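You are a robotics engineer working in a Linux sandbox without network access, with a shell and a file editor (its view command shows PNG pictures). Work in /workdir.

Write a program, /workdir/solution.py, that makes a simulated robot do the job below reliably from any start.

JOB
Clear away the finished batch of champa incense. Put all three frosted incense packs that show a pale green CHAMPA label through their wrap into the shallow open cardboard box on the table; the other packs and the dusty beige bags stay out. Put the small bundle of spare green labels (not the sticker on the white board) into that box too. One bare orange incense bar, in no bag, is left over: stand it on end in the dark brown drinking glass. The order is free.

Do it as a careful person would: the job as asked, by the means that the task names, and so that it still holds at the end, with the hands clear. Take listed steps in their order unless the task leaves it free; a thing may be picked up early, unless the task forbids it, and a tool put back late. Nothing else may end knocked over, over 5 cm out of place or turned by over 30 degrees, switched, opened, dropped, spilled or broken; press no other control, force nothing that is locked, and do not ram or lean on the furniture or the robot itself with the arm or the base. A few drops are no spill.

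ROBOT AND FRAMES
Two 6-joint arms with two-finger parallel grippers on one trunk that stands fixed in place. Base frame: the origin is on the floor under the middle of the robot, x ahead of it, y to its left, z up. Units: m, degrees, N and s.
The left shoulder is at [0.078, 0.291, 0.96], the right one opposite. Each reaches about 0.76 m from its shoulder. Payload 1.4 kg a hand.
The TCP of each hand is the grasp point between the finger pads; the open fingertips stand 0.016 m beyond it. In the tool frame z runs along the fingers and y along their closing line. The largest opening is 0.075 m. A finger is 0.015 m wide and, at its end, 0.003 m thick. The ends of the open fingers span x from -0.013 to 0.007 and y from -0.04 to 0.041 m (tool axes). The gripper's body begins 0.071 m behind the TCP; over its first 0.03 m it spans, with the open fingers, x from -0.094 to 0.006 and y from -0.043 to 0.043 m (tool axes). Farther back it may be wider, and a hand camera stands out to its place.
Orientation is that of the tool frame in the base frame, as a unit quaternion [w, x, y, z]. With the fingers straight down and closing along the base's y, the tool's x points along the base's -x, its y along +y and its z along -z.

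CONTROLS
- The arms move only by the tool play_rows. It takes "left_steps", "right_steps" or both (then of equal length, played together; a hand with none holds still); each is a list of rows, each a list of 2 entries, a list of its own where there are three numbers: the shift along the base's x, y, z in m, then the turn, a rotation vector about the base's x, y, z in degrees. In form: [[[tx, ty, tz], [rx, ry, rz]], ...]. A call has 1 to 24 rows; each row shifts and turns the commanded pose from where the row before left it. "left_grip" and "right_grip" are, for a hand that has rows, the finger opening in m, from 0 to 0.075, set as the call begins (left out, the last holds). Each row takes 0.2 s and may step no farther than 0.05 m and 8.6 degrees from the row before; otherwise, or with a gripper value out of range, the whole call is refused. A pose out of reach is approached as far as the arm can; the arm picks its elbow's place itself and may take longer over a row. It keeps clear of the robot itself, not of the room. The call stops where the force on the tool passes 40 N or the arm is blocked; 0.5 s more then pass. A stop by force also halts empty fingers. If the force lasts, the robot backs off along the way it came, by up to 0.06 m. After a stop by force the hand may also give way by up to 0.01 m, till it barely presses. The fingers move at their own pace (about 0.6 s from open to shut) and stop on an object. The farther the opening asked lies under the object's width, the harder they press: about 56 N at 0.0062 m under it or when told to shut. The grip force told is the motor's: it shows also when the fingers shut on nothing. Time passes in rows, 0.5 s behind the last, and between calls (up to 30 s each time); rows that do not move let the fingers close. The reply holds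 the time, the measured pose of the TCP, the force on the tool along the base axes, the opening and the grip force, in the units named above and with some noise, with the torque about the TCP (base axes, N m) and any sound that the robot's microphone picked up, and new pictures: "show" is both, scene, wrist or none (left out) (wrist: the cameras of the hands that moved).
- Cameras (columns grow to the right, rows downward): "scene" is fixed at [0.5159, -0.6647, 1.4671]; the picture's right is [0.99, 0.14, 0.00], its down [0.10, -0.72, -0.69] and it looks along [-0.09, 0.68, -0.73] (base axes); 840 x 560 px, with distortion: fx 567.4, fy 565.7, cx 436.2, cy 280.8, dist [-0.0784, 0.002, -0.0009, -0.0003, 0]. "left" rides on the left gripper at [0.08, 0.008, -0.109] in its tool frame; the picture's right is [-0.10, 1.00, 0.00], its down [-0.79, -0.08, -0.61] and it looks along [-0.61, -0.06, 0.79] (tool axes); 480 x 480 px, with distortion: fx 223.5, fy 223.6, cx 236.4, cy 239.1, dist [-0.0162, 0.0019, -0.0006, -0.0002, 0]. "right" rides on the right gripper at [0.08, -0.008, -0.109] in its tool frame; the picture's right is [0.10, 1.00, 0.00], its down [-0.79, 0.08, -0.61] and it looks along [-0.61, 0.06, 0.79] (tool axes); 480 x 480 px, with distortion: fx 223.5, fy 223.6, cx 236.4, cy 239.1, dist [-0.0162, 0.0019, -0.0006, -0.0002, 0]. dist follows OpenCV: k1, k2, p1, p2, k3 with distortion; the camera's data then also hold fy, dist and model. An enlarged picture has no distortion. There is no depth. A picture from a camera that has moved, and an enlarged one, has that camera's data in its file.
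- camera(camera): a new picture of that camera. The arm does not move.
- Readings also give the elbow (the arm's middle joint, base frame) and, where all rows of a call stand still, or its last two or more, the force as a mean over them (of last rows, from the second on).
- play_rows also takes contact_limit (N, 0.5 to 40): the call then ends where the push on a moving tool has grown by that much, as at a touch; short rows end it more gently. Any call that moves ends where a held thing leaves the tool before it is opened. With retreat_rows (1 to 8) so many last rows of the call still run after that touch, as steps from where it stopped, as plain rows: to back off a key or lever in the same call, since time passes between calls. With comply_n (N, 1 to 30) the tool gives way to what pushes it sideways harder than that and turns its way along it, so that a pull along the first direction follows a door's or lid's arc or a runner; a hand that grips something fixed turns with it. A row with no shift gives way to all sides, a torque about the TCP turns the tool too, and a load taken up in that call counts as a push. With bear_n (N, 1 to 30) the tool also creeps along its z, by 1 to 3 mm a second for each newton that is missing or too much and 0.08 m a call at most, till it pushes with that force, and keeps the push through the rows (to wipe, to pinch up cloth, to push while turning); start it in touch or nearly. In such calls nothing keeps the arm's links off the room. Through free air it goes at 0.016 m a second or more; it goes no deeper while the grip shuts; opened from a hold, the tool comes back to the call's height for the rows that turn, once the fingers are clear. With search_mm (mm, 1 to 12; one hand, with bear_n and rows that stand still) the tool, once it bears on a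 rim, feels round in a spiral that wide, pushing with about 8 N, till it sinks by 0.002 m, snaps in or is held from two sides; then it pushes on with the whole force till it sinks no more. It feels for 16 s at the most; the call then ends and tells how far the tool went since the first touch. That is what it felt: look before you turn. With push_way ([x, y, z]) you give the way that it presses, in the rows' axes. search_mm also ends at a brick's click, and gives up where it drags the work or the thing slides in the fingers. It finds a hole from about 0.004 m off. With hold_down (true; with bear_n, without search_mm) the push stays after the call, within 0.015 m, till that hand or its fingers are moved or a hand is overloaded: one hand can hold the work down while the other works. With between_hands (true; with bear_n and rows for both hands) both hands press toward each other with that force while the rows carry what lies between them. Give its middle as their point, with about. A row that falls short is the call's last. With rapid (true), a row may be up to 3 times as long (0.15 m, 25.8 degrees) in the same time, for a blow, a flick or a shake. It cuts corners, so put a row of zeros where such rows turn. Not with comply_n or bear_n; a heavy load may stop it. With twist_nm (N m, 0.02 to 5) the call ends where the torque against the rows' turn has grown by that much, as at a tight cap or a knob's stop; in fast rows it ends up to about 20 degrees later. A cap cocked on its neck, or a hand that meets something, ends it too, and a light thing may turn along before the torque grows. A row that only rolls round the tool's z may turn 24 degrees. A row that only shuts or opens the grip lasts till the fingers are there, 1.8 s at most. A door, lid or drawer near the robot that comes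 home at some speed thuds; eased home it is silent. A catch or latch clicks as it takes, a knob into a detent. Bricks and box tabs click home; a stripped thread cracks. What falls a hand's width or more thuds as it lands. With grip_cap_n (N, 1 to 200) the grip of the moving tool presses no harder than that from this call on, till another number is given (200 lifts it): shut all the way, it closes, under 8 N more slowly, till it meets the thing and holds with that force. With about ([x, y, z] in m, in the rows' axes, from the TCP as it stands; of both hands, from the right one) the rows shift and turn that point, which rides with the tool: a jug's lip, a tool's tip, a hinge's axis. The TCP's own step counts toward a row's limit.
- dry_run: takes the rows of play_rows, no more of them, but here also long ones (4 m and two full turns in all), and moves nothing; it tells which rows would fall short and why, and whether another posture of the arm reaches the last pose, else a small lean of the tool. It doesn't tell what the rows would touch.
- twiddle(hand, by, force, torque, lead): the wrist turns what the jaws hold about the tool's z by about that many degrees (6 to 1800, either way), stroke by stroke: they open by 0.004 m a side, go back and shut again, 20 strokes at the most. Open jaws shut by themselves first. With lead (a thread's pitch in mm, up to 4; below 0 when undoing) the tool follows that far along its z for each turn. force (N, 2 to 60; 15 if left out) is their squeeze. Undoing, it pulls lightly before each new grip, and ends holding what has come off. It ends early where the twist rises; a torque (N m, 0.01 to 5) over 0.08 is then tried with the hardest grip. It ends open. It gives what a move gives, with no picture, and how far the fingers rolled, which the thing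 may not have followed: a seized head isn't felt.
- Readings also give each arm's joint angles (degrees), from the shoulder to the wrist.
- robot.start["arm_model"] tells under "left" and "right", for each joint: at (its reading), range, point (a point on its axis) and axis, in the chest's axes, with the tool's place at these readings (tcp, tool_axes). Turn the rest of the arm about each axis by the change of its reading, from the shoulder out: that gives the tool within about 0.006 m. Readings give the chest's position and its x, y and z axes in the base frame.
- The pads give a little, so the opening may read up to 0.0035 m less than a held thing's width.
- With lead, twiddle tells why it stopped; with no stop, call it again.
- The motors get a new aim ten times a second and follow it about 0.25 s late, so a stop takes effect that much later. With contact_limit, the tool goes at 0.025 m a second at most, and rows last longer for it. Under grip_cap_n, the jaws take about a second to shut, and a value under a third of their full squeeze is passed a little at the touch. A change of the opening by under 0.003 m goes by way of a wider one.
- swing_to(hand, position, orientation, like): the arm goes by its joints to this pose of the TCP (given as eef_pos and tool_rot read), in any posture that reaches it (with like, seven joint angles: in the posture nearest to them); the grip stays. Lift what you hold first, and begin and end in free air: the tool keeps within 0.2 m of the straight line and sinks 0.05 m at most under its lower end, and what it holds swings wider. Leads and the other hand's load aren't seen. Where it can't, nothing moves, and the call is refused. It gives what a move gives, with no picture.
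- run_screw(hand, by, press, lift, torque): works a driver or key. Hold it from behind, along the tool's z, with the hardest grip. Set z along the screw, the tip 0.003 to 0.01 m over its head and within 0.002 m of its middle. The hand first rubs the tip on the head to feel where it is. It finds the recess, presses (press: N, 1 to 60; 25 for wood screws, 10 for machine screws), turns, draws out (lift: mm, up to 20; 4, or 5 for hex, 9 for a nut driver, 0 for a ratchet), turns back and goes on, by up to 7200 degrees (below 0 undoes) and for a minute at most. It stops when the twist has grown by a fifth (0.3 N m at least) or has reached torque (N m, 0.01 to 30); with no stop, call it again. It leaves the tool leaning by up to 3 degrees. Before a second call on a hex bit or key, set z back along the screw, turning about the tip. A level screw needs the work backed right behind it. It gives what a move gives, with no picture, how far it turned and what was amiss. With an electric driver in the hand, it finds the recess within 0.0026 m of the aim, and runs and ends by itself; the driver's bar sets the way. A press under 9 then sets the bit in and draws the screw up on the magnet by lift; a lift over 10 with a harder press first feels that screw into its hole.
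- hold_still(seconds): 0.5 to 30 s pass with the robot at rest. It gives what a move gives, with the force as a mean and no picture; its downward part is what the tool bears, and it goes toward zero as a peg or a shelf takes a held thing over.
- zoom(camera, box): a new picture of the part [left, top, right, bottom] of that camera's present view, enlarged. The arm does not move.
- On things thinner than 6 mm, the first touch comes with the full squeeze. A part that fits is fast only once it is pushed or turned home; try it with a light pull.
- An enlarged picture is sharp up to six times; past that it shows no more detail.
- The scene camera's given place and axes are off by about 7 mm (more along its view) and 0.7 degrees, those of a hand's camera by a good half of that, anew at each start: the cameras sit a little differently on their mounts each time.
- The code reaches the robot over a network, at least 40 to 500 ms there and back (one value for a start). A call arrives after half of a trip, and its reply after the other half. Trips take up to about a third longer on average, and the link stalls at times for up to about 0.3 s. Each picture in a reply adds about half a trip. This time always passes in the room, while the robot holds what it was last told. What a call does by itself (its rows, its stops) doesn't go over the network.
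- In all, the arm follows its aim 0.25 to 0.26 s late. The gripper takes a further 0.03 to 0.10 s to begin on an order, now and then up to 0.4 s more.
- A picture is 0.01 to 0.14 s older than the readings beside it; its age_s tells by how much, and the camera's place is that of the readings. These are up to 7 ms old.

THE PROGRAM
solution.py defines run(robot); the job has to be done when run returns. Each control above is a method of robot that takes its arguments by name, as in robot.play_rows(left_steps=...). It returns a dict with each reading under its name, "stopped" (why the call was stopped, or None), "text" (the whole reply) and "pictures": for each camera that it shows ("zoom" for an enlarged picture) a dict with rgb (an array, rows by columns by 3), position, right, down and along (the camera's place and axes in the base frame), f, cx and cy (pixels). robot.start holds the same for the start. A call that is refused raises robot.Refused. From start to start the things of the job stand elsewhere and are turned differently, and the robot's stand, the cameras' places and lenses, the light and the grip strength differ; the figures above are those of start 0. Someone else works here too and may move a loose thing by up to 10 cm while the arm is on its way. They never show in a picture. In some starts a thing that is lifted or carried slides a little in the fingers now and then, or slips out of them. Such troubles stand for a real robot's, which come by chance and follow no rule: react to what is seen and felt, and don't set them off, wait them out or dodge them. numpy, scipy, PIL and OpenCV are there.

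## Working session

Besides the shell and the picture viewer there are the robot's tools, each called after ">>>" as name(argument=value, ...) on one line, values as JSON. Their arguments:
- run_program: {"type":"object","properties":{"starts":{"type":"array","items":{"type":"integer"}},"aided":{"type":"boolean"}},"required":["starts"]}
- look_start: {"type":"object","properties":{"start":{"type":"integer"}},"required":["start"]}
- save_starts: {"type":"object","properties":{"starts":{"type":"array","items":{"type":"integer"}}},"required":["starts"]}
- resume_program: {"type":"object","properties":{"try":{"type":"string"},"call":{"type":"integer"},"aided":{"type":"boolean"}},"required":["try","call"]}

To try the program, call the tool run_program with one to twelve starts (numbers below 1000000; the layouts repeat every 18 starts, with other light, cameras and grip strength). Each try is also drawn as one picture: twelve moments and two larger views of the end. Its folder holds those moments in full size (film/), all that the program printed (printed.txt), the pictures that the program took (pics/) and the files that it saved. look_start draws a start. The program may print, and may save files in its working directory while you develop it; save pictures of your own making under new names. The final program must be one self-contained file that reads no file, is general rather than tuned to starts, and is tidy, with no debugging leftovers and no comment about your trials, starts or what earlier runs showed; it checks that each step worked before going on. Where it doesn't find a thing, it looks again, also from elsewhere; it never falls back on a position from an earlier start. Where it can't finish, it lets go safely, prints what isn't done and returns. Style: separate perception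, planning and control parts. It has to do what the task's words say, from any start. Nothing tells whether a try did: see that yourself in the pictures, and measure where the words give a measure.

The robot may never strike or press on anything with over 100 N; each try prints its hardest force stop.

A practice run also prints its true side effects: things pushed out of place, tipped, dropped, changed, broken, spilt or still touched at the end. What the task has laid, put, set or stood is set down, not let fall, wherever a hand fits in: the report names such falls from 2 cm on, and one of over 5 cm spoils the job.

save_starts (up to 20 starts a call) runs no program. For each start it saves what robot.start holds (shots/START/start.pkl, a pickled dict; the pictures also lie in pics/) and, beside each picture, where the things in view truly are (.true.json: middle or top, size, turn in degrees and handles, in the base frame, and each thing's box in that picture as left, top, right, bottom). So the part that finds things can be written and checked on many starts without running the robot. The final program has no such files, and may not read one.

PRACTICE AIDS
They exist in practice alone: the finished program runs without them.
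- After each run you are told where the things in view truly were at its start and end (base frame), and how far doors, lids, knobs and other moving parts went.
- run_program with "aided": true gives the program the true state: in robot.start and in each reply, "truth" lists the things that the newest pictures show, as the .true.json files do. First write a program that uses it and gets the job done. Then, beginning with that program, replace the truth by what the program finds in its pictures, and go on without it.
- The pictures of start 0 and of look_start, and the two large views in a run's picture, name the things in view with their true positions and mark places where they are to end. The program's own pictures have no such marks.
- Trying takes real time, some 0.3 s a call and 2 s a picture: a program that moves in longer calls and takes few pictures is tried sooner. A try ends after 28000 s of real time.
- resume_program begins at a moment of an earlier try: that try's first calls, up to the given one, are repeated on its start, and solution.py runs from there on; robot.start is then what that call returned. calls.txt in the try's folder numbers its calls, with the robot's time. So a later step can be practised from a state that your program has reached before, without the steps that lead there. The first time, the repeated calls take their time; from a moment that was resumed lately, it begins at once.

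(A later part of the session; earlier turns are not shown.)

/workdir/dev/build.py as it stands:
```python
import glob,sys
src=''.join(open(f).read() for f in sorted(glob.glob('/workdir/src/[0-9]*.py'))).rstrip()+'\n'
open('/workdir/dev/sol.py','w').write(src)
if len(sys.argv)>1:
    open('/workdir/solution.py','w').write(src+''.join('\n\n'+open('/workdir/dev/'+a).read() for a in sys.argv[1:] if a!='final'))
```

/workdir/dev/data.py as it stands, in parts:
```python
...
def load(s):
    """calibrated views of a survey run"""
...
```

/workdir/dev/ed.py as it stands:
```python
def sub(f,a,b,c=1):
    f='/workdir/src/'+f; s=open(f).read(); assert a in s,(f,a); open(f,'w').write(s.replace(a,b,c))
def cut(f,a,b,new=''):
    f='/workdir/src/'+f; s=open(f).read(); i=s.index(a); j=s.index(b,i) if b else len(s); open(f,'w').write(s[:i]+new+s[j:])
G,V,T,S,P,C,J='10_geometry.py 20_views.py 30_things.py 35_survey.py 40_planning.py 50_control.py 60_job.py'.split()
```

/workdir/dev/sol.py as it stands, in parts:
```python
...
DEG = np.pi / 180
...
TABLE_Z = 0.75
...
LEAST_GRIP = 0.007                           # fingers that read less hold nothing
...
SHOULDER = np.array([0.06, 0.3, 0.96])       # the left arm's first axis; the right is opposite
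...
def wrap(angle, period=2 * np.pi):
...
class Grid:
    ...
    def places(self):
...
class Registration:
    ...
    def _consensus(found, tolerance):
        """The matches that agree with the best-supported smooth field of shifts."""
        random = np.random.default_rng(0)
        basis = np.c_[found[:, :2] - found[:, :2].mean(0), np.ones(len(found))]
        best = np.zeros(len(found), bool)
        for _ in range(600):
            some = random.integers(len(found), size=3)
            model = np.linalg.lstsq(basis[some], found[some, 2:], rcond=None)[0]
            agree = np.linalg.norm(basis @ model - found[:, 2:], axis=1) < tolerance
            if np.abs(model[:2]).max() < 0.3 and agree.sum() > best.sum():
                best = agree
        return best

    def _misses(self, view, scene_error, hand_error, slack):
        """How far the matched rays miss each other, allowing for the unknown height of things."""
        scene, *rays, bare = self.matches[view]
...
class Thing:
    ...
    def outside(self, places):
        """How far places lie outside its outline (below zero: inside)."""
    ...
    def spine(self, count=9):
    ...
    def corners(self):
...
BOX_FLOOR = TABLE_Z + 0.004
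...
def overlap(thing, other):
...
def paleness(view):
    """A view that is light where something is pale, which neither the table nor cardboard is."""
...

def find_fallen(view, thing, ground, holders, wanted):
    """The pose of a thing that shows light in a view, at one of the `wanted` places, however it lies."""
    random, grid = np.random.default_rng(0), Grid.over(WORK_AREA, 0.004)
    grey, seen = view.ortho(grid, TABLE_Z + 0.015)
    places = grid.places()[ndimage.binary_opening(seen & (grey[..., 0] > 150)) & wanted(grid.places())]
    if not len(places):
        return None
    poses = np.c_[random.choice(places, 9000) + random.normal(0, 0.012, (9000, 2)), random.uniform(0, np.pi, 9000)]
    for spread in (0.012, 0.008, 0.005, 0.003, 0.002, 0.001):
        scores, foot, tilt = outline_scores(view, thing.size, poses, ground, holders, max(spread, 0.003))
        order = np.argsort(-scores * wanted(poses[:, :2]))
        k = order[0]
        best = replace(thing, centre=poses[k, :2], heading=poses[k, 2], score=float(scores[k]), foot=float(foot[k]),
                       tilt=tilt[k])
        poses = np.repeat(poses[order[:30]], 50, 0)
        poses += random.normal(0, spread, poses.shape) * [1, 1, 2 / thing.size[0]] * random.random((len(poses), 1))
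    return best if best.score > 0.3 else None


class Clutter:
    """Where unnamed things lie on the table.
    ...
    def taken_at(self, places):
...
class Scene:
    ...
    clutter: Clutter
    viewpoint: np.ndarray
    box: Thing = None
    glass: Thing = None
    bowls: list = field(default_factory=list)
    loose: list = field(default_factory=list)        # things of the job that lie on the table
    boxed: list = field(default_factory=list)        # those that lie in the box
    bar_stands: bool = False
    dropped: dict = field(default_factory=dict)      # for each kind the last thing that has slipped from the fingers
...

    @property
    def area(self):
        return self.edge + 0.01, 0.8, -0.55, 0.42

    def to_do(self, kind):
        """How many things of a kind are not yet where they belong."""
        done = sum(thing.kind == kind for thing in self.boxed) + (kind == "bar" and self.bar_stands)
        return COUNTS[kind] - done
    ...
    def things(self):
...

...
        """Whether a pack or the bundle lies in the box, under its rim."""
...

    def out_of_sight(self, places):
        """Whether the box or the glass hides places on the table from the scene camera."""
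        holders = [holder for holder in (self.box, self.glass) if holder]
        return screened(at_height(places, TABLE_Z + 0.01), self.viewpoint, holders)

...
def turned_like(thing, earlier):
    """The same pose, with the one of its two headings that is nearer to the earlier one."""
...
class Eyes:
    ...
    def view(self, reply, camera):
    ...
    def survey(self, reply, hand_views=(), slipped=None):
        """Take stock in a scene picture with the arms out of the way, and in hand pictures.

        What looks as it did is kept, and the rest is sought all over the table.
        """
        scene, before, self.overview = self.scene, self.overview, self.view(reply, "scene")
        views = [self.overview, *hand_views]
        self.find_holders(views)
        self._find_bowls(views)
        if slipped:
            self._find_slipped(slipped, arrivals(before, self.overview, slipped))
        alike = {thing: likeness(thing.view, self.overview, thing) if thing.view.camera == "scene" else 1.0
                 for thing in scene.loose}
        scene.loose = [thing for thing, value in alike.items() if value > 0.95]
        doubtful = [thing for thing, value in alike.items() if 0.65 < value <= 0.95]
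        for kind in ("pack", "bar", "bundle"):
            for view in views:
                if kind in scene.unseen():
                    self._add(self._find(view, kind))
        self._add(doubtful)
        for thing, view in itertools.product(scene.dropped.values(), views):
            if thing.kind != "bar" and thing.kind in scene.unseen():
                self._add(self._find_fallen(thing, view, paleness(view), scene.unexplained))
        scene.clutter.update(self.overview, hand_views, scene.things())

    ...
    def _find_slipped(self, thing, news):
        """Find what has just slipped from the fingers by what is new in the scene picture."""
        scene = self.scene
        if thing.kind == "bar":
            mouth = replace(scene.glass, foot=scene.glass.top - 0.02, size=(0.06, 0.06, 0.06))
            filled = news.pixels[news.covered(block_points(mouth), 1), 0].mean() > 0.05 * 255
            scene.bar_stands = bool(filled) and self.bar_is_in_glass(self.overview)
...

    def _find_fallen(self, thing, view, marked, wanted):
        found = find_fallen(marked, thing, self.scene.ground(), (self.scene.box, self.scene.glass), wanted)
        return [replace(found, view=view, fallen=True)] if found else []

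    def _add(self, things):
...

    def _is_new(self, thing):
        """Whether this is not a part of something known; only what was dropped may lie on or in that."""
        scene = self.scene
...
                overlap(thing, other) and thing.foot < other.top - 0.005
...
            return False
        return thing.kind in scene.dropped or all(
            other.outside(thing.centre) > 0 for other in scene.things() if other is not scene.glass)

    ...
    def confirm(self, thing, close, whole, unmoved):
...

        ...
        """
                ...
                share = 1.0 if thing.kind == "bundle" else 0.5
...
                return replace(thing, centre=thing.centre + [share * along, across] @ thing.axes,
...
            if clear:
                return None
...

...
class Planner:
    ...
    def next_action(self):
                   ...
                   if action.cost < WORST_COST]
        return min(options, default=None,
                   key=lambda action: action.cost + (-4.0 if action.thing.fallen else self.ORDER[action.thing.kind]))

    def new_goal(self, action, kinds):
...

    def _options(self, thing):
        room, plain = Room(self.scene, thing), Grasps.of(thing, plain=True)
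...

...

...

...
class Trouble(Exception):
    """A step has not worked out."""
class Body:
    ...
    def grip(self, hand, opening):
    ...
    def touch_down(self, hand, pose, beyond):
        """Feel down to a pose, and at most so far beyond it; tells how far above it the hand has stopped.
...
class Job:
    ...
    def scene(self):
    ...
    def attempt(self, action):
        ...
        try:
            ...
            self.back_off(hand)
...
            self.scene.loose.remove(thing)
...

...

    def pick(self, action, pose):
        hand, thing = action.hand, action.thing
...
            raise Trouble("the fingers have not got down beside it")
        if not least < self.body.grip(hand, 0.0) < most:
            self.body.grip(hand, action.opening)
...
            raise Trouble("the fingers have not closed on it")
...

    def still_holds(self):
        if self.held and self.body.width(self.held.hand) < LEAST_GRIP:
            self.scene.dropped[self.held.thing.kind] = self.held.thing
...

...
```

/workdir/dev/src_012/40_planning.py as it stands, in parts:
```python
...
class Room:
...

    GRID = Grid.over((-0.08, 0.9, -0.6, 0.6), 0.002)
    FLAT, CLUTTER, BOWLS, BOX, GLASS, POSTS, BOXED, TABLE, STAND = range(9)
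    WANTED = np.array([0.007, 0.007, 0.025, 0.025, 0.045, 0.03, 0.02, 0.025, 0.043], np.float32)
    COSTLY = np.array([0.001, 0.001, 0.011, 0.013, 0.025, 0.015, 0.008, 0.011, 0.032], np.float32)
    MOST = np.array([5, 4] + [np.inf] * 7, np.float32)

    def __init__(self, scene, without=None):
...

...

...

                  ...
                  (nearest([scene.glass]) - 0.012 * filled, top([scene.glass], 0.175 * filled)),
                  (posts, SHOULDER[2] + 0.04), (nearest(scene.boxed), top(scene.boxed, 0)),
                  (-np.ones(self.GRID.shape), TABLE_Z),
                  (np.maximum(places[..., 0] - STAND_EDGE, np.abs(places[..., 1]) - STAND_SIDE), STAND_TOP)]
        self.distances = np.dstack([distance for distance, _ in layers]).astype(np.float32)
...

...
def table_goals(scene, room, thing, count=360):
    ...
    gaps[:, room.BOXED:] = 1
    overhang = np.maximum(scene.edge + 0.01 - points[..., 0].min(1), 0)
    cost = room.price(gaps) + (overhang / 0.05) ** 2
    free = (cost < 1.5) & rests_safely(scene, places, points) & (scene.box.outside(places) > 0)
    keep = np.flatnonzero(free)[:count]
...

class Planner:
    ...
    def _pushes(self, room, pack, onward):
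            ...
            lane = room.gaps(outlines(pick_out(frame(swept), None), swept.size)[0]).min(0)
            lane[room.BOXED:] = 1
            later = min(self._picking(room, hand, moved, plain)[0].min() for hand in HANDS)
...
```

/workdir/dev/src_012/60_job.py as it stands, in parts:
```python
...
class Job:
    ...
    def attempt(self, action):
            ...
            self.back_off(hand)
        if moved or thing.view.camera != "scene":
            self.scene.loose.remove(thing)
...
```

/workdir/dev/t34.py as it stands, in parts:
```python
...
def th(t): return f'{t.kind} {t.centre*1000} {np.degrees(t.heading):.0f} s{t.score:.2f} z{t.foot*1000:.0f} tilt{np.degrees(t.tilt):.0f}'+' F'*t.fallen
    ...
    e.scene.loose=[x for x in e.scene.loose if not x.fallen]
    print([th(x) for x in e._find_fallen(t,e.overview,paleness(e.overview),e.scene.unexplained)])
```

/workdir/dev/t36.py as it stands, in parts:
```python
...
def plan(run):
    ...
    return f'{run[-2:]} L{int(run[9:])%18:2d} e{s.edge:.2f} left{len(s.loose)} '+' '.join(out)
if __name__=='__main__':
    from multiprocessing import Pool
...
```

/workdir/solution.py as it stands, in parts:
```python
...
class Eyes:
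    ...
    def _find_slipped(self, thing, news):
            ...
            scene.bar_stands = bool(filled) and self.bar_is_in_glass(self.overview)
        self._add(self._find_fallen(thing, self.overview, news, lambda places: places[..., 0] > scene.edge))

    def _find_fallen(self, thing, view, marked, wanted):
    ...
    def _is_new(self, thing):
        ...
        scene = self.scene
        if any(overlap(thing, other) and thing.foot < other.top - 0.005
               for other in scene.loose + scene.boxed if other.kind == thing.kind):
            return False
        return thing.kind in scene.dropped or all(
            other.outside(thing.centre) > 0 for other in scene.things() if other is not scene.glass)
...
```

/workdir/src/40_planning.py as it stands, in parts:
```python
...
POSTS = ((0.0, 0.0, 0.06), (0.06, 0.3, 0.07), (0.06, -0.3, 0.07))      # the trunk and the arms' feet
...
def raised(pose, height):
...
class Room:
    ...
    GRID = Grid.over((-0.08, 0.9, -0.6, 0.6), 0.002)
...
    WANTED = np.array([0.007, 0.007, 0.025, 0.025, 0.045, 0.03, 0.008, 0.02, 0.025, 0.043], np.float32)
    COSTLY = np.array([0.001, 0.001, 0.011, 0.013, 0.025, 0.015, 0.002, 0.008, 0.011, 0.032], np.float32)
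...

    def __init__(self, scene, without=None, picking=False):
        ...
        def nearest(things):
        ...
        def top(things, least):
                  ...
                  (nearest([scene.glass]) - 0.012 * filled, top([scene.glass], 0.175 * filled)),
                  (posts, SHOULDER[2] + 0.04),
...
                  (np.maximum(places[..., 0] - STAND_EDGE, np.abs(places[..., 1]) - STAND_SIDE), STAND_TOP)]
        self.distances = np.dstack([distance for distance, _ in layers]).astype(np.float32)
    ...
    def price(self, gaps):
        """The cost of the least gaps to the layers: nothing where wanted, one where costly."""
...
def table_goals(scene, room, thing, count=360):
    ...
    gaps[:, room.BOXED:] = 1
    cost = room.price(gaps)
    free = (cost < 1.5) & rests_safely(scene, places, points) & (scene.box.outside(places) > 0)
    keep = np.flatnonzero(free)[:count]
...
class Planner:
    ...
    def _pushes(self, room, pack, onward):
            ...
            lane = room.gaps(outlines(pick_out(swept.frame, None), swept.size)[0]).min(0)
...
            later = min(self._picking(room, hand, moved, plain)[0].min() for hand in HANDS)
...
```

```bash
cd /workdir/dev; grep -c EDGE, ../src/40_planning.py; cat > e1.py <<'E'
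from ed import *
# --- the table's edge
sub(P,"FLAT, CLUTTER, BOWLS, BOX, GLASS, POSTS, BOXED, TABLE, STAND = range(9)","FLAT, CLUTTER, BOWLS, BOX, GLASS, POSTS, EDGE, BOXED, TABLE, STAND = range(10)")
sub(P,"0.045, 0.03, 0.02, 0.025, 0.043]","0.045, 0.03, 0.008, 0.02, 0.025, 0.043]")
sub(P,"0.025, 0.015, 0.008, 0.011, 0.032]","0.025, 0.015, 0.002, 0.008, 0.011, 0.032]")
sub(P,"    MOST = np.array([5, 4] + [np.inf] * 7, np.float32)\n",
"    MOST = np.array([5, 4] + [np.inf] * 4 + [4] + [np.inf] * 3, np.float32)\n"
"    TAPE_REACH = 0.014                       # bits of clear, sticky tape hang on the table's edge\n")
sub(P,"""                  (posts, SHOULDER[2] + 0.04), (nearest(scene.boxed), top(scene.boxed, 0)),
                  (-np.ones(self.GRID.shape), TABLE_Z),
""","""                  (posts, SHOULDER[2] + 0.04),
                  (np.abs(places[..., 0] - scene.edge) - self.TAPE_REACH, TABLE_Z + 0.012),
                  (nearest(scene.boxed), top(scene.boxed, 0)), (-np.ones(self.GRID.shape), TABLE_Z),
""")
sub(P,"""    overhang = np.maximum(scene.edge + 0.01 - points[..., 0].min(1), 0)
    cost = room.price(gaps) + (overhang / 0.05) ** 2
""","""    cost = room.price(gaps)
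""")
sub(P,"lane[room.BOXED:] = 1","lane[room.EDGE:] = 1")
# --- things that have slipped into the box; phantoms
sub(S,"""    dropped: dict = field(default_factory=dict)      # for each kind the last thing that has slipped from the fingers
""","""    dropped: dict = field(default_factory=dict)      # for each kind the last thing that has slipped from the fingers
    phantoms: list = field(default_factory=list)     # outlines at which the fingers have found nothing
""")
sub(S,"""    def out_of_sight(self, places):""","""    def is_home(self, thing):
        \"\"\"Whether a pack or the bundle lies in the box, under its rim.\"\"\"
        return thing.kind != "bar" and self.box.outside(thing.centre) < 0 and thing.top < self.box.top

    def out_of_sight(self, places):""")
sub(S,"""        self._add(self._find_fallen(thing, self.overview, news, lambda places: places[..., 0] > scene.edge))
""","""        found = self._find_fallen(thing, self.overview, news, lambda places: places[..., 0] > scene.edge)
        scene.boxed += filter(scene.is_home, found)
        self._add(found)
""")
sub(S,"""        if any(overlap(thing, other) and thing.foot < other.top - 0.005
               for other in scene.loose + scene.boxed if other.kind == thing.kind):
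            return False
""","""        if scene.box and scene.is_home(thing) or any(
                overlap(thing, other) and thing.foot < other.top - 0.005
                for other in scene.loose + scene.phantoms * thing.fallen if other.kind == thing.kind):
            return False
""")
sub(S,"""                return replace(thing, centre=thing.centre + [share * along, across] @ thing.axes,
                               heading=turned_like(found, thing).heading)
""","""                swing = np.clip(wrap(found.heading - thing.heading, np.pi), -5 * DEG, 5 * DEG)
                return replace(thing, centre=thing.centre + [share * along, across] @ thing.axes,
                               heading=thing.heading + swing)
""")
cut(J,"    def pick(self, action, pose):","    def still_holds","""    def pick(self, action, pose):
        hand, thing = action.hand, action.thing
        least, most = (LEAST_GRIP, 0.056) if thing.fallen else self.GRIP_WIDTHS[thing.kind]
        height = self.body.touch_down(hand, pose, 0.005 if thing.foot > BOX_FLOOR else 0.014)
        if height > 0.013:
            raise Trouble("the fingers have not got down beside it")
        width = self.body.grip(hand, 0.0)
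        if not least < width < most:
            self.body.grip(hand, action.opening)
            if thing.fallen:
                self.scene.phantoms.append(thing)
            raise Trouble("the fingers have not closed on it")
        self.held = replace(action, grasp=raised(action.grasp, max(height - 0.003, 0.0)))

""")
sub(J,"""        if moved or thing.view.camera != "scene":""","""        if moved or thing.view.camera != "scene" or thing in self.scene.phantoms:""")
sub(J,"""        width = self.body.grip(hand, 0.0)
        if not least < width < most:""","""        if not least < self.body.grip(hand, 0.0) < most:""")
E
python e1.py && python build.py && rm /tmp/sc_*.pkl.x 2>/dev/null; sed -i 's/s,err=scene_of(run); out=\[\]/s,err=scene_of(run); s.phantoms=[]; out=[]/' t36.py; time python t36.py | tee /tmp/plans_new.txt
```

```text
1
90 L 0 e0.29 left0 put-paR 0.2 shift-baL 3.0@48 put-baR 1.8 push-paL 2.6@-32 shift-paL 1.4@39 put-paR 0.2 shift-paL 2.3@38 put-paR 1.1 put-buL 5.5
91 L 1 e0.25 left0 put-baR 2.8 push-paL 2.1@-58 put-paR 1.1 shift-paL 1.4@47 put-paR 0.2 shift-paL 2.3@40 put-paR 1.1 put-buL 2.0
74 L 2 e0.25 left0 put-baL 1.9 put-paR 0.4 push-paL 2.5@-29 shift-paL 1.4@46 put-paR 0.2 shift-paL 2.3@44 put-paR 1.1 put-buL 3.4
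57 L 3 e0.30 left0 shift-baL 3.1@46 put-baR 1.8 push-paL 2.2@-47 shift-paL 1.4@45 put-paR 0.2 shift-paL 1.4@46 put-paR 0.2 shift-paL 2.4@44 put-paR 1.1 put-buL 3.9
76 L 4 e0.20 left0 put-baL 2.3 push-paL 2.2@-42 put-paL 0.5 shift-paL 1.5@58 put-paR 0.2 shift-paL 2.4@52 put-paR 1.1 put-buL 2.5
77 L 5 e0.29 left0 shift-baR 3.4@34 put-baL 1.8 push-paL 2.2@-51 put-paL 1.1 put-paR 1.2 put-paL 2.0 put-buL 8.3
60 L 6 e0.26 left0 shift-baR 3.1@35 put-baL 2.0 push-paL 2.1@-43 put-paR 0.6 put-paR 1.4 shift-paL 2.4@68 put-paR 1.1 put-buL 2.6
79 L 7 e0.25 left0 put-baR 2.2 push-paL 2.0@-47 put-paR 0.8 put-paR 1.1 put-paL 2.4 put-buL 6.5
80 L 8 e0.29 left0 put-baL 2.0 push-paL 2.2@-64 put-paL 1.0 put-paL 1.4 shift-paL 2.4@37 put-paR 1.2 put-buL 5.7
81 L 9 e0.25 left0 put-paR 0.2 shift-baL 3.0@36 put-baL 1.8 push-paL 2.5@-32 shift-paL 1.4@44 put-paR 0.2 shift-paL 2.3@41 put-paR 1.1 shift-buL 3.6@41 put-buR 1.1
82 L10 e0.20 left0 put-baL 1.8 push-paL 2.2@-41 put-paL 0.2 put-paL 1.4 put-paL 1.6 put-buL 3.2
83 L11 e0.25 left0 put-baR 1.9 push-paL 2.1@-63 put-paL 0.7 shift-paL 1.5@46 put-paR 0.2 shift-paL 2.4@48 put-paR 1.1 put-buL 5.8
84 L12 e0.30 left0 put-baR 2.7 push-paL 2.2@-51 shift-paL 1.6@35 put-paR 0.3 shift-paL 1.6@35 put-paR 0.3 shift-paL 2.4@36 put-paR 1.2 put-buL 1.9
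85 L13 e0.25 left0 push-paL 2.1@-58 put-paL 0.8 put-paR 0.9 put-paL 1.6 put-baR 5.0 put-buL 2.4
86 L14 e0.25 left0 put-baL 2.2 push-paL 2.1@-62 put-paL 1.0 shift-paL 1.8@55 put-paR 0.4 put-paL 2.0 shift-buL 4.6@108 put-buR 1.1
87 L15 e0.29 left0 shift-baL 3.1@52 put-baR 1.8 push-paL 2.2@-68 put-paR 0.9 shift-paL 1.4@46 put-paR 0.2 shift-paL 2.4@37 put-paR 1.1 put-buL 3.4
88 L16 e0.25 left0 shift-baR 3.4@246 put-baR 1.8 push-paL 1.6@-62 put-paL 0.8 put-paL 1.0 shift-paL 2.5@40 put-paR 1.4 put-buL 2.0
89 L17 e0.24 left0 put-baR 1.9 push-paL 2.1@-46 put-paR 0.8 put-paR 1.2 shift-paL 2.4@42 put-paR 1.1 put-buL 1.8
real	6m8.325s
user	11m37.678s
sys	0m9.021s
```

```bash
cd /workdir/dev; cat > e2.py <<'E'
from ed import *
sub(S,"    phantoms: list = field(default_factory=list)     # outlines at which the fingers have found nothing\n",
"    misses: list = field(default_factory=list)       # outlines of dropped things at which the fingers found nothing\n")
sub(S,"""        return thing.kind != "bar" and self.box.outside(thing.centre) < 0 and thing.top < self.box.top
""","""        box = self.box
        return thing.kind != "bar" and box is not None and box.outside(thing.centre) < 0 and thing.top < box.top
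""")
cut(S,"    def _is_new(self, thing):","        return thing.kind in scene.dropped or all(",'''    def _is_new(self, thing):
        """Whether this is a thing to fetch and no part of a known one; only what was dropped may lie on that."""
        scene = self.scene
        known = any(other.kind == thing.kind and overlap(thing, other) and thing.foot < other.top - 0.005
                    for other in scene.loose)
        phantom = thing.fallen and sum(overlap(thing, miss) for miss in scene.misses) >= 2
        if known or phantom or scene.is_home(thing):
            return False
''')
sub(J,"self.scene.phantoms.append","self.scene.misses.append")
sub(J,"thing in self.scene.phantoms","thing in self.scene.misses")
sub(P,"""        return min(options, default=None,
                   key=lambda action: action.cost + (-4.0 if action.thing.fallen else self.ORDER[action.thing.kind]))
""","""        return min(options, default=None, key=lambda action: action.cost + self._rank(action.thing))
""")
sub(P,"""    def _options(self, thing):""","""    def _rank(self, thing):
        \"\"\"What was dropped may lie on other things and goes first; once it has been missed, it goes last.\"\"\"
        if thing.fallen:
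            return 10.0 if self.scene.misses else -4.0
        return self.ORDER[thing.kind]

    def _options(self, thing):""")
E
python e2.py && python build.py; sed -i 's/s.phantoms=\[\]/s.misses=[]/' t36.py; python t35.py 012_start72 | cut -c1-110 | sed -n 5,14p; (python t34.py 013_start86 107 122 422,246; python t34.py 013_start82 58 70 309,81;python t34.py 013_start84 104 120 414,31 ) 2>&1 | cut -c1-250 & (python t34.py 013_start90 79 95 384,75; python t34.py 013_start89 44 61 421,108; python t34.py 013_start81 70 87 308,60) 2>&1 | cut -c1-250 > /tmp/o2; wait; cat /tmp/o2
```

```text
52  push pack [468. 195.] -7 s0.83 left pitch 20 at [571. 182. 766.] open 8 to [458. 196. 766.] cost 2.6
60  shift pack [478. 153.] -7 s0.88 left pitch -3 at [476. 153. 766.] open 69 to [401. 33. 766.] cost 1.4
78  put pack [396. 40.] 1 s0.90 right pitch 3 at [393. 40. 766.] open 69 to [ 376. -198. 770.] cost 0.2
   89 !!!! stopped in row 8 (right hand): the held thing left the tool
      true {'P2': ([393, 17, 758], 24, 180)}
   91 lookout [ 406. -206.] right [ 406. -206.  960.]
95  shift pack [376. 206.] -6 s0.79 left pitch -3 at [374. 206. 766.] open 75 to [351. 144. 766.] cost 2.2
111  put pack [341. 148.] 75 s0.76 right pitch 15 at [337. 133. 766.] open 75 to [ 367. -224. 770.] cost 1.0
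   116 !!!! it is not where it was seen
118  put pack [341. 148.] 75 s0.76 right pitch 21 at [346. 167. 766.] open 75 to [ 388. -165. 770.] cost 1.7
['bar [617.  38.] 22 s0.86 z750 tilt0']
2.9189698696136475 ['bar [618.  37.] 22 s0.88 z750 tilt0 F', 'pack [446. 214.] -20 s0.65 z750 tilt0']
['bar [ 479. -147.] 89 s0.43 z754 tilt0 F']
['pack [266. 216.] -5 s0.79 z750 tilt0', 'pack [309.  81.] 16 s0.73 z750 tilt0', 'bar [463.   9.] -37 s0.63 z750 tilt0', 'bundle [597. 198.] -19 s0.90 z750 tilt0']
4.5091025829315186 ['pack [266. 216.] -5 s0.79 z750 tilt0', 'bar [463.   9.] -37 s0.63 z750 tilt0', 'bundle [597. 198.] -19 s0.90 z750 tilt0', 'pack [314.  73.] 26 s0.69 z750 tilt0 F', 'pack [341. 469.] 153 s0.39 z764 tilt0 F']
['pack [312.  73.] 25 s0.55 z750 tilt0 F']
['pack [414.  31.] 1 s0.84 z750 tilt0', 'bundle [611.  62.] -45 s0.63 z750 tilt0']
4.526538610458374 ['bundle [611.  62.] -45 s0.63 z750 tilt0']
['pack [ 441. -135.] 5 s0.52 z754 tilt0 F']
['pack [384.  75.] 37 s0.90 z750 tilt0', 'pack [379. 218.] -4 s0.70 z750 tilt0', 'bar [548.  80.] -55 s0.58 z750 tilt0', 'bundle [679. 148.] -75 s0.89 z750 tilt0']
4.180542707443237 ['pack [379. 218.] -4 s0.70 z750 tilt0', 'bar [548.  80.] -55 s0.58 z750 tilt0', 'bundle [679. 148.] -75 s0.89 z750 tilt0', 'pack [ 394. -136.] 72 s0.66 z792 tilt26 F']
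['pack [ 395. -137.] 70 s0.49 z792 tilt26 F']
['pack [421. 108.] -5 s0.84 z750 tilt0', 'pack [416. 188.] -7 s0.70 z750 tilt0', 'bar [693. -98.] -7 s0.78 z750 tilt0', 'bundle [555.  61.] -23 s0.51 z750 tilt0']
4.0627734661102295 ['pack [416. 188.] -7 s0.70 z750 tilt0', 'bar [693. -98.] -7 s0.78 z750 tilt0', 'bundle [555.  61.] -23 s0.51 z750 tilt0']
['pack [ 382. -294.] 169 s0.33 z754 tilt0 F']
['pack [308.  60.] 84 s0.92 z750 tilt0', 'pack [331. 202.] -5 s0.73 z750 tilt0', 'bar [630.  65.] 62 s0.77 z750 tilt0', 'bundle [590. 148.] -75 s0.86 z750 tilt0']
4.442118167877197 ['pack [331. 202.] -5 s0.73 z750 tilt0', 'bar [630.  65.] 62 s0.77 z750 tilt0', 'bundle [590. 148.] -75 s0.86 z750 tilt0', 'pack [427. 193.] 174 s0.37 z763 tilt8 F']
['pack [427. 193.] 174 s0.37 z763 tilt8 F']
```

```bash
cd /workdir/dev; cat > e3.py <<'E'
from ed import *
sub(T,"""def find_fallen(view, thing, ground, holders, wanted):
    \"\"\"The pose of a thing that shows light in a view, at one of the `wanted` places, however it lies.\"\"\"""",
"""def find_fallen(view, thing, ground, holders, wanted):
    \"\"\"The likeliest pose of a thing that shows light in a view, at one of the `wanted` places, however it lies.\"\"\"""")
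sub(T,"    return best if best.score > 0.3 else None\n\n\nclass Clutter","    return best\n\n\nclass Clutter")
sub(S,"paleness(view), scene.unexplained))","paleness(view), scene.unexplained, 0.45))")
sub(S,"news, lambda places: places[..., 0] > scene.edge)","news, lambda places: places[..., 0] > scene.edge, 0.3)")
sub(S,"def _find_fallen(self, thing, view, marked, wanted):","def _find_fallen(self, thing, view, marked, wanted, least):")
sub(S,"fallen=True)] if found else []","fallen=True)] if found and found.score > least else []")
E
python e3.py && python build.py && sed -i 's/e.scene.unexplained)\])/e.scene.unexplained,0.3)])/' t34.py && python t34.py 012_start72 78 91 396,40 | cut -c1-250; python build.py log.py; python fake.py 22 45; tail -5 /tmp/trace.txt | cut -c1-200; cat build.py; awk 'length>120{print FILENAME": "FNR}' ../src/*
```

```text
['pack [394.  40.] 1 s0.91 z750 tilt0', 'pack [375. 206.] -6 s0.80 z750 tilt0', 'bundle [672. 141.] -71 s0.85 z750 tilt0']
4.5288636684417725 ['pack [375. 206.] -6 s0.80 z750 tilt0', 'bundle [672. 141.] -71 s0.85 z750 tilt0', 'pack [378.  20.] 22 s0.82 z750 tilt0 F']
['pack [380.  21.] 23 s0.65 z750 tilt0 F']
   #57 left rows 12 wall 0/74 t 3.8 p [490. 206. 834.] F [ 0. -1. -3.] w 0.008  
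locate n 165 shift [ 0. -0. -0.] own [0.0, 0.2, -0.3, 0.2, -0.0, 0.0]
find_holders box [ 359. -152.] 86 s0.78 glass [546. -64.] 0 s0.68
   #58 left rows 3 wall 0/75 t 3.8 p [490. 207. 794.] F [ 0. -1. -3.] w 0.008  
confirm pack [387. 203.] -6 s0.77 | wrist: pack [388. 203.] -6 s0.65 like 0.65 0.99
import glob,sys
src=''.join(open(f).read() for f in sorted(glob.glob('/workdir/src/[0-9]*.py'))).rstrip()+'\n'
open('/workdir/dev/sol.py','w').write(src)
if len(sys.argv)>1:
    open('/workdir/solution.py','w').write(src+''.join('\n\n'+open('/workdir/dev/'+a).read() for a in sys.argv[1:] if a!='final'))
```

```bash
cd /workdir/dev; cat > v3.py <<'E'
from t36 import *
rows=[]
for fn in sorted(glob.glob('/tmp/sc_*.pkl'),key=lambda f:int(f.split('start')[1][:-4])%18):
    s,err=pickle.load(open(fn,'rb')); packs=sorted((t for t in s.loose if t.kind=='pack'),key=lambda t:t.centre[1])
    o=np.array([round(s.edge/0.05)*0.05, round((packs[-1].centre[1]-0.205)/0.05)*0.05])
    f=lambda t:'%s %4.0f %4.0f %4.0f'%(t.kind[:3],*((t.centre-o)*1000),np.degrees(wrap(t.heading,np.pi)))
    print(int(fn.split('start')[1][:-4])%18,(o*1000).round(),' | '.join(map(f,[s.box,s.glass]+[t for k in('bar','bundle') for t in s.loose if t.kind==k]+packs)))
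E
python v3.py
```

```text
0 [300.   0.] box  111 -213   71 | gla  322  -40    0 | bar  168   24   -1 | bun  379  147  -75 | pac   57   89   -5 | pac  181  160   -6 | pac  170  201   -6
1 [250.   0.] box  132 -166    7 | gla  360  -83    0 | bar  132    0  -12 | bun  372  133   30 | pac  181  111   -6 | pac  187  148   -6 | pac  175  189   -5
2 [250.  50.] box  110 -206   75 | gla  313 -106    0 | bar  131   16   11 | bun  352  151   15 | pac   90   79    1 | pac  193  150   -7 | pac  182  192   -7
3 [300.  50.] box  103 -258    0 | gla  387  -99    0 | bar  204   12    4 | bun  355  137   71 | pac  182  114   -6 | pac  188  151   -6 | pac  177  193   -6
4 [200.  50.] box  159 -202   85 | gla  346 -115    0 | bar  142   37    1 | bun  393  132  -11 | pac  183  117   -7 | pac  189  154   -6 | pac  178  194   -6
5 [300.   0.] box  167 -169  -80 | gla  349  -72    0 | bar  163   19    0 | bun  381  137   67 | pac  174  113   -5 | pac  179  150   -5 | pac  168  191   -5
6 [250.   0.] box  140 -186    4 | gla  383 -110    0 | bar  199   27    3 | bun  413  120   19 | pac  184  112   -6 | pac  190  150   -5 | pac  180  190   -6
7 [250.   0.] box  145 -249  -71 | gla  381 -111    0 | bar   53   35  -88 | bun  361  143   71 | pac  179  117   -5 | pac  178  156   -6 | pac  174  196   -5
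8 [300.  50.] box  114 -218  -20 | gla  333  -39    0 | bar  114    7   31 | bun  390  136  -11 | pac  177  106   -8 | pac  184  141   -7 | pac  172  183   -8
9 [250.   0.] box  213 -267    0 | gla  359  -58    0 | bar  174   19    0 | bun  340  148  -75 | pac   94   74    5 | pac  190  150   -6 | pac  180  191   -5
10 [200.  50.] box  133 -175   12 | gla  358 -112    0 | bar   97   23   27 | bun  398  148  -19 | pac  178  113   -6 | pac  184  151   -6 | pac  173  191   -6
11 [250.  50.] box  108 -212   -9 | gla  366  -66    0 | bar  129   22  -37 | bun  401  150   86 | pac  177  122   -5 | pac  182  161   -5 | pac  170  201   -5
12 [300.   0.] box  145 -169    3 | gla  370  -51    0 | bar   94   22  -24 | bun  311   62  -45 | pac  178  111   -5 | pac  182  148   -5 | pac  170  188   -5
13 [250.   0.] box  166 -129  -86 | gla  348  -95    0 | bar  122   30    0 | bun  305   44   19 | pac  183  112   -6 | pac  189  150   -6 | pac  178  191   -6
14 [250.  50.] box  189 -188  -90 | gla  362  -63    0 | bar  116   55   -2 | bun  268  -12   -8 | pac  178  113   -6 | pac  185  150   -6 | pac  172  190   -6
15 [300.   0.] box  102 -232   79 | gla  370  -81    0 | bar  189   12   -8 | bun  350  144  -68 | pac  175  114   -6 | pac  181  151   -6 | pac  170  192   -6
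16 [250.  50.] box  197 -151  -78 | gla  388 -145    0 | bar  155   26    5 | bun  329  136   60 | pac  180  112   -5 | pac  185  149   -5 | pac  174  190   -5
17 [250.   0.] box  140 -251   -9 | gla  370 -127    0 | bar  117    8  -20 | bun  305   61  -23 | pac  171  109   -6 | pac  175  146   -6 | pac  165  186   -6
```

```bash
cd /workdir/dev; cat > t37.py <<'E'
"""ideal plans on mixed layouts"""
from t36 import *
import t36
S=[]
for fn in sorted(glob.glob('/tmp/sc_*.pkl')):
    s,err=pickle.load(open(fn,'rb')); packs=sorted((t for t in s.loose if t.kind=='pack'),key=lambda t:t.centre[1])
    S.append((fn,s,np.array([round(s.edge/0.05)*0.05, round((packs[-1].centre[1]-0.205)/0.05)*0.05])))
def make(seed):
    r=np.random.default_rng(seed); fn,_,o=S[r.integers(len(S))]; s,err=pickle.load(open(fn,'rb'))
    def one(kind,turn):
        _,b,ob=S[r.integers(len(S))]; t=[t for t in b.things() if t.kind==kind][0]
        return replace(t,centre=t.centre-ob+o+r.normal(0,0.012,2),heading=t.heading+r.normal(0,turn))
    while True:
        box,glass,bar,bun=one('box',0.2),one('glass',0),one('bar',0.15),one('bundle',2); packs=[t for t in s.loose if t.kind=='pack']
        pts=lambda t:np.vstack([t.corners(),t.spine()])
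        if box.outside(glass.centre)>0.06 and min(x.outside(pts(bar)).min() for x in [box,glass,bun]+packs)>0.02 and min(x.outside(pts(bun)).min() for x in [box,glass]+packs+s.bowls)>0.012 and not s.clutter.taken_at(np.vstack([pts(bun),pts(bar)])).any() and bar.corners()[:,0].min()>s.edge: break
    s.box,s.glass,s.loose=box,glass,packs+[bar,bun]
    return s,err
if __name__=='__main__':
    for seed in range(int(sys.argv[1]),int(sys.argv[2])):
        t36.scene_of=lambda run:make(seed)
        s,_=make(seed); print(seed,plan('xxx_start00')[7:],'|',th(s.loose[-1])[:26],flush=True)
E
cp sol.py /tmp/sol_keep.py; nohup nice -n 19 python t37.py 0 60 > /tmp/mixed.txt 2>&1 &
sleep 1; echo started
```

```text
started
```

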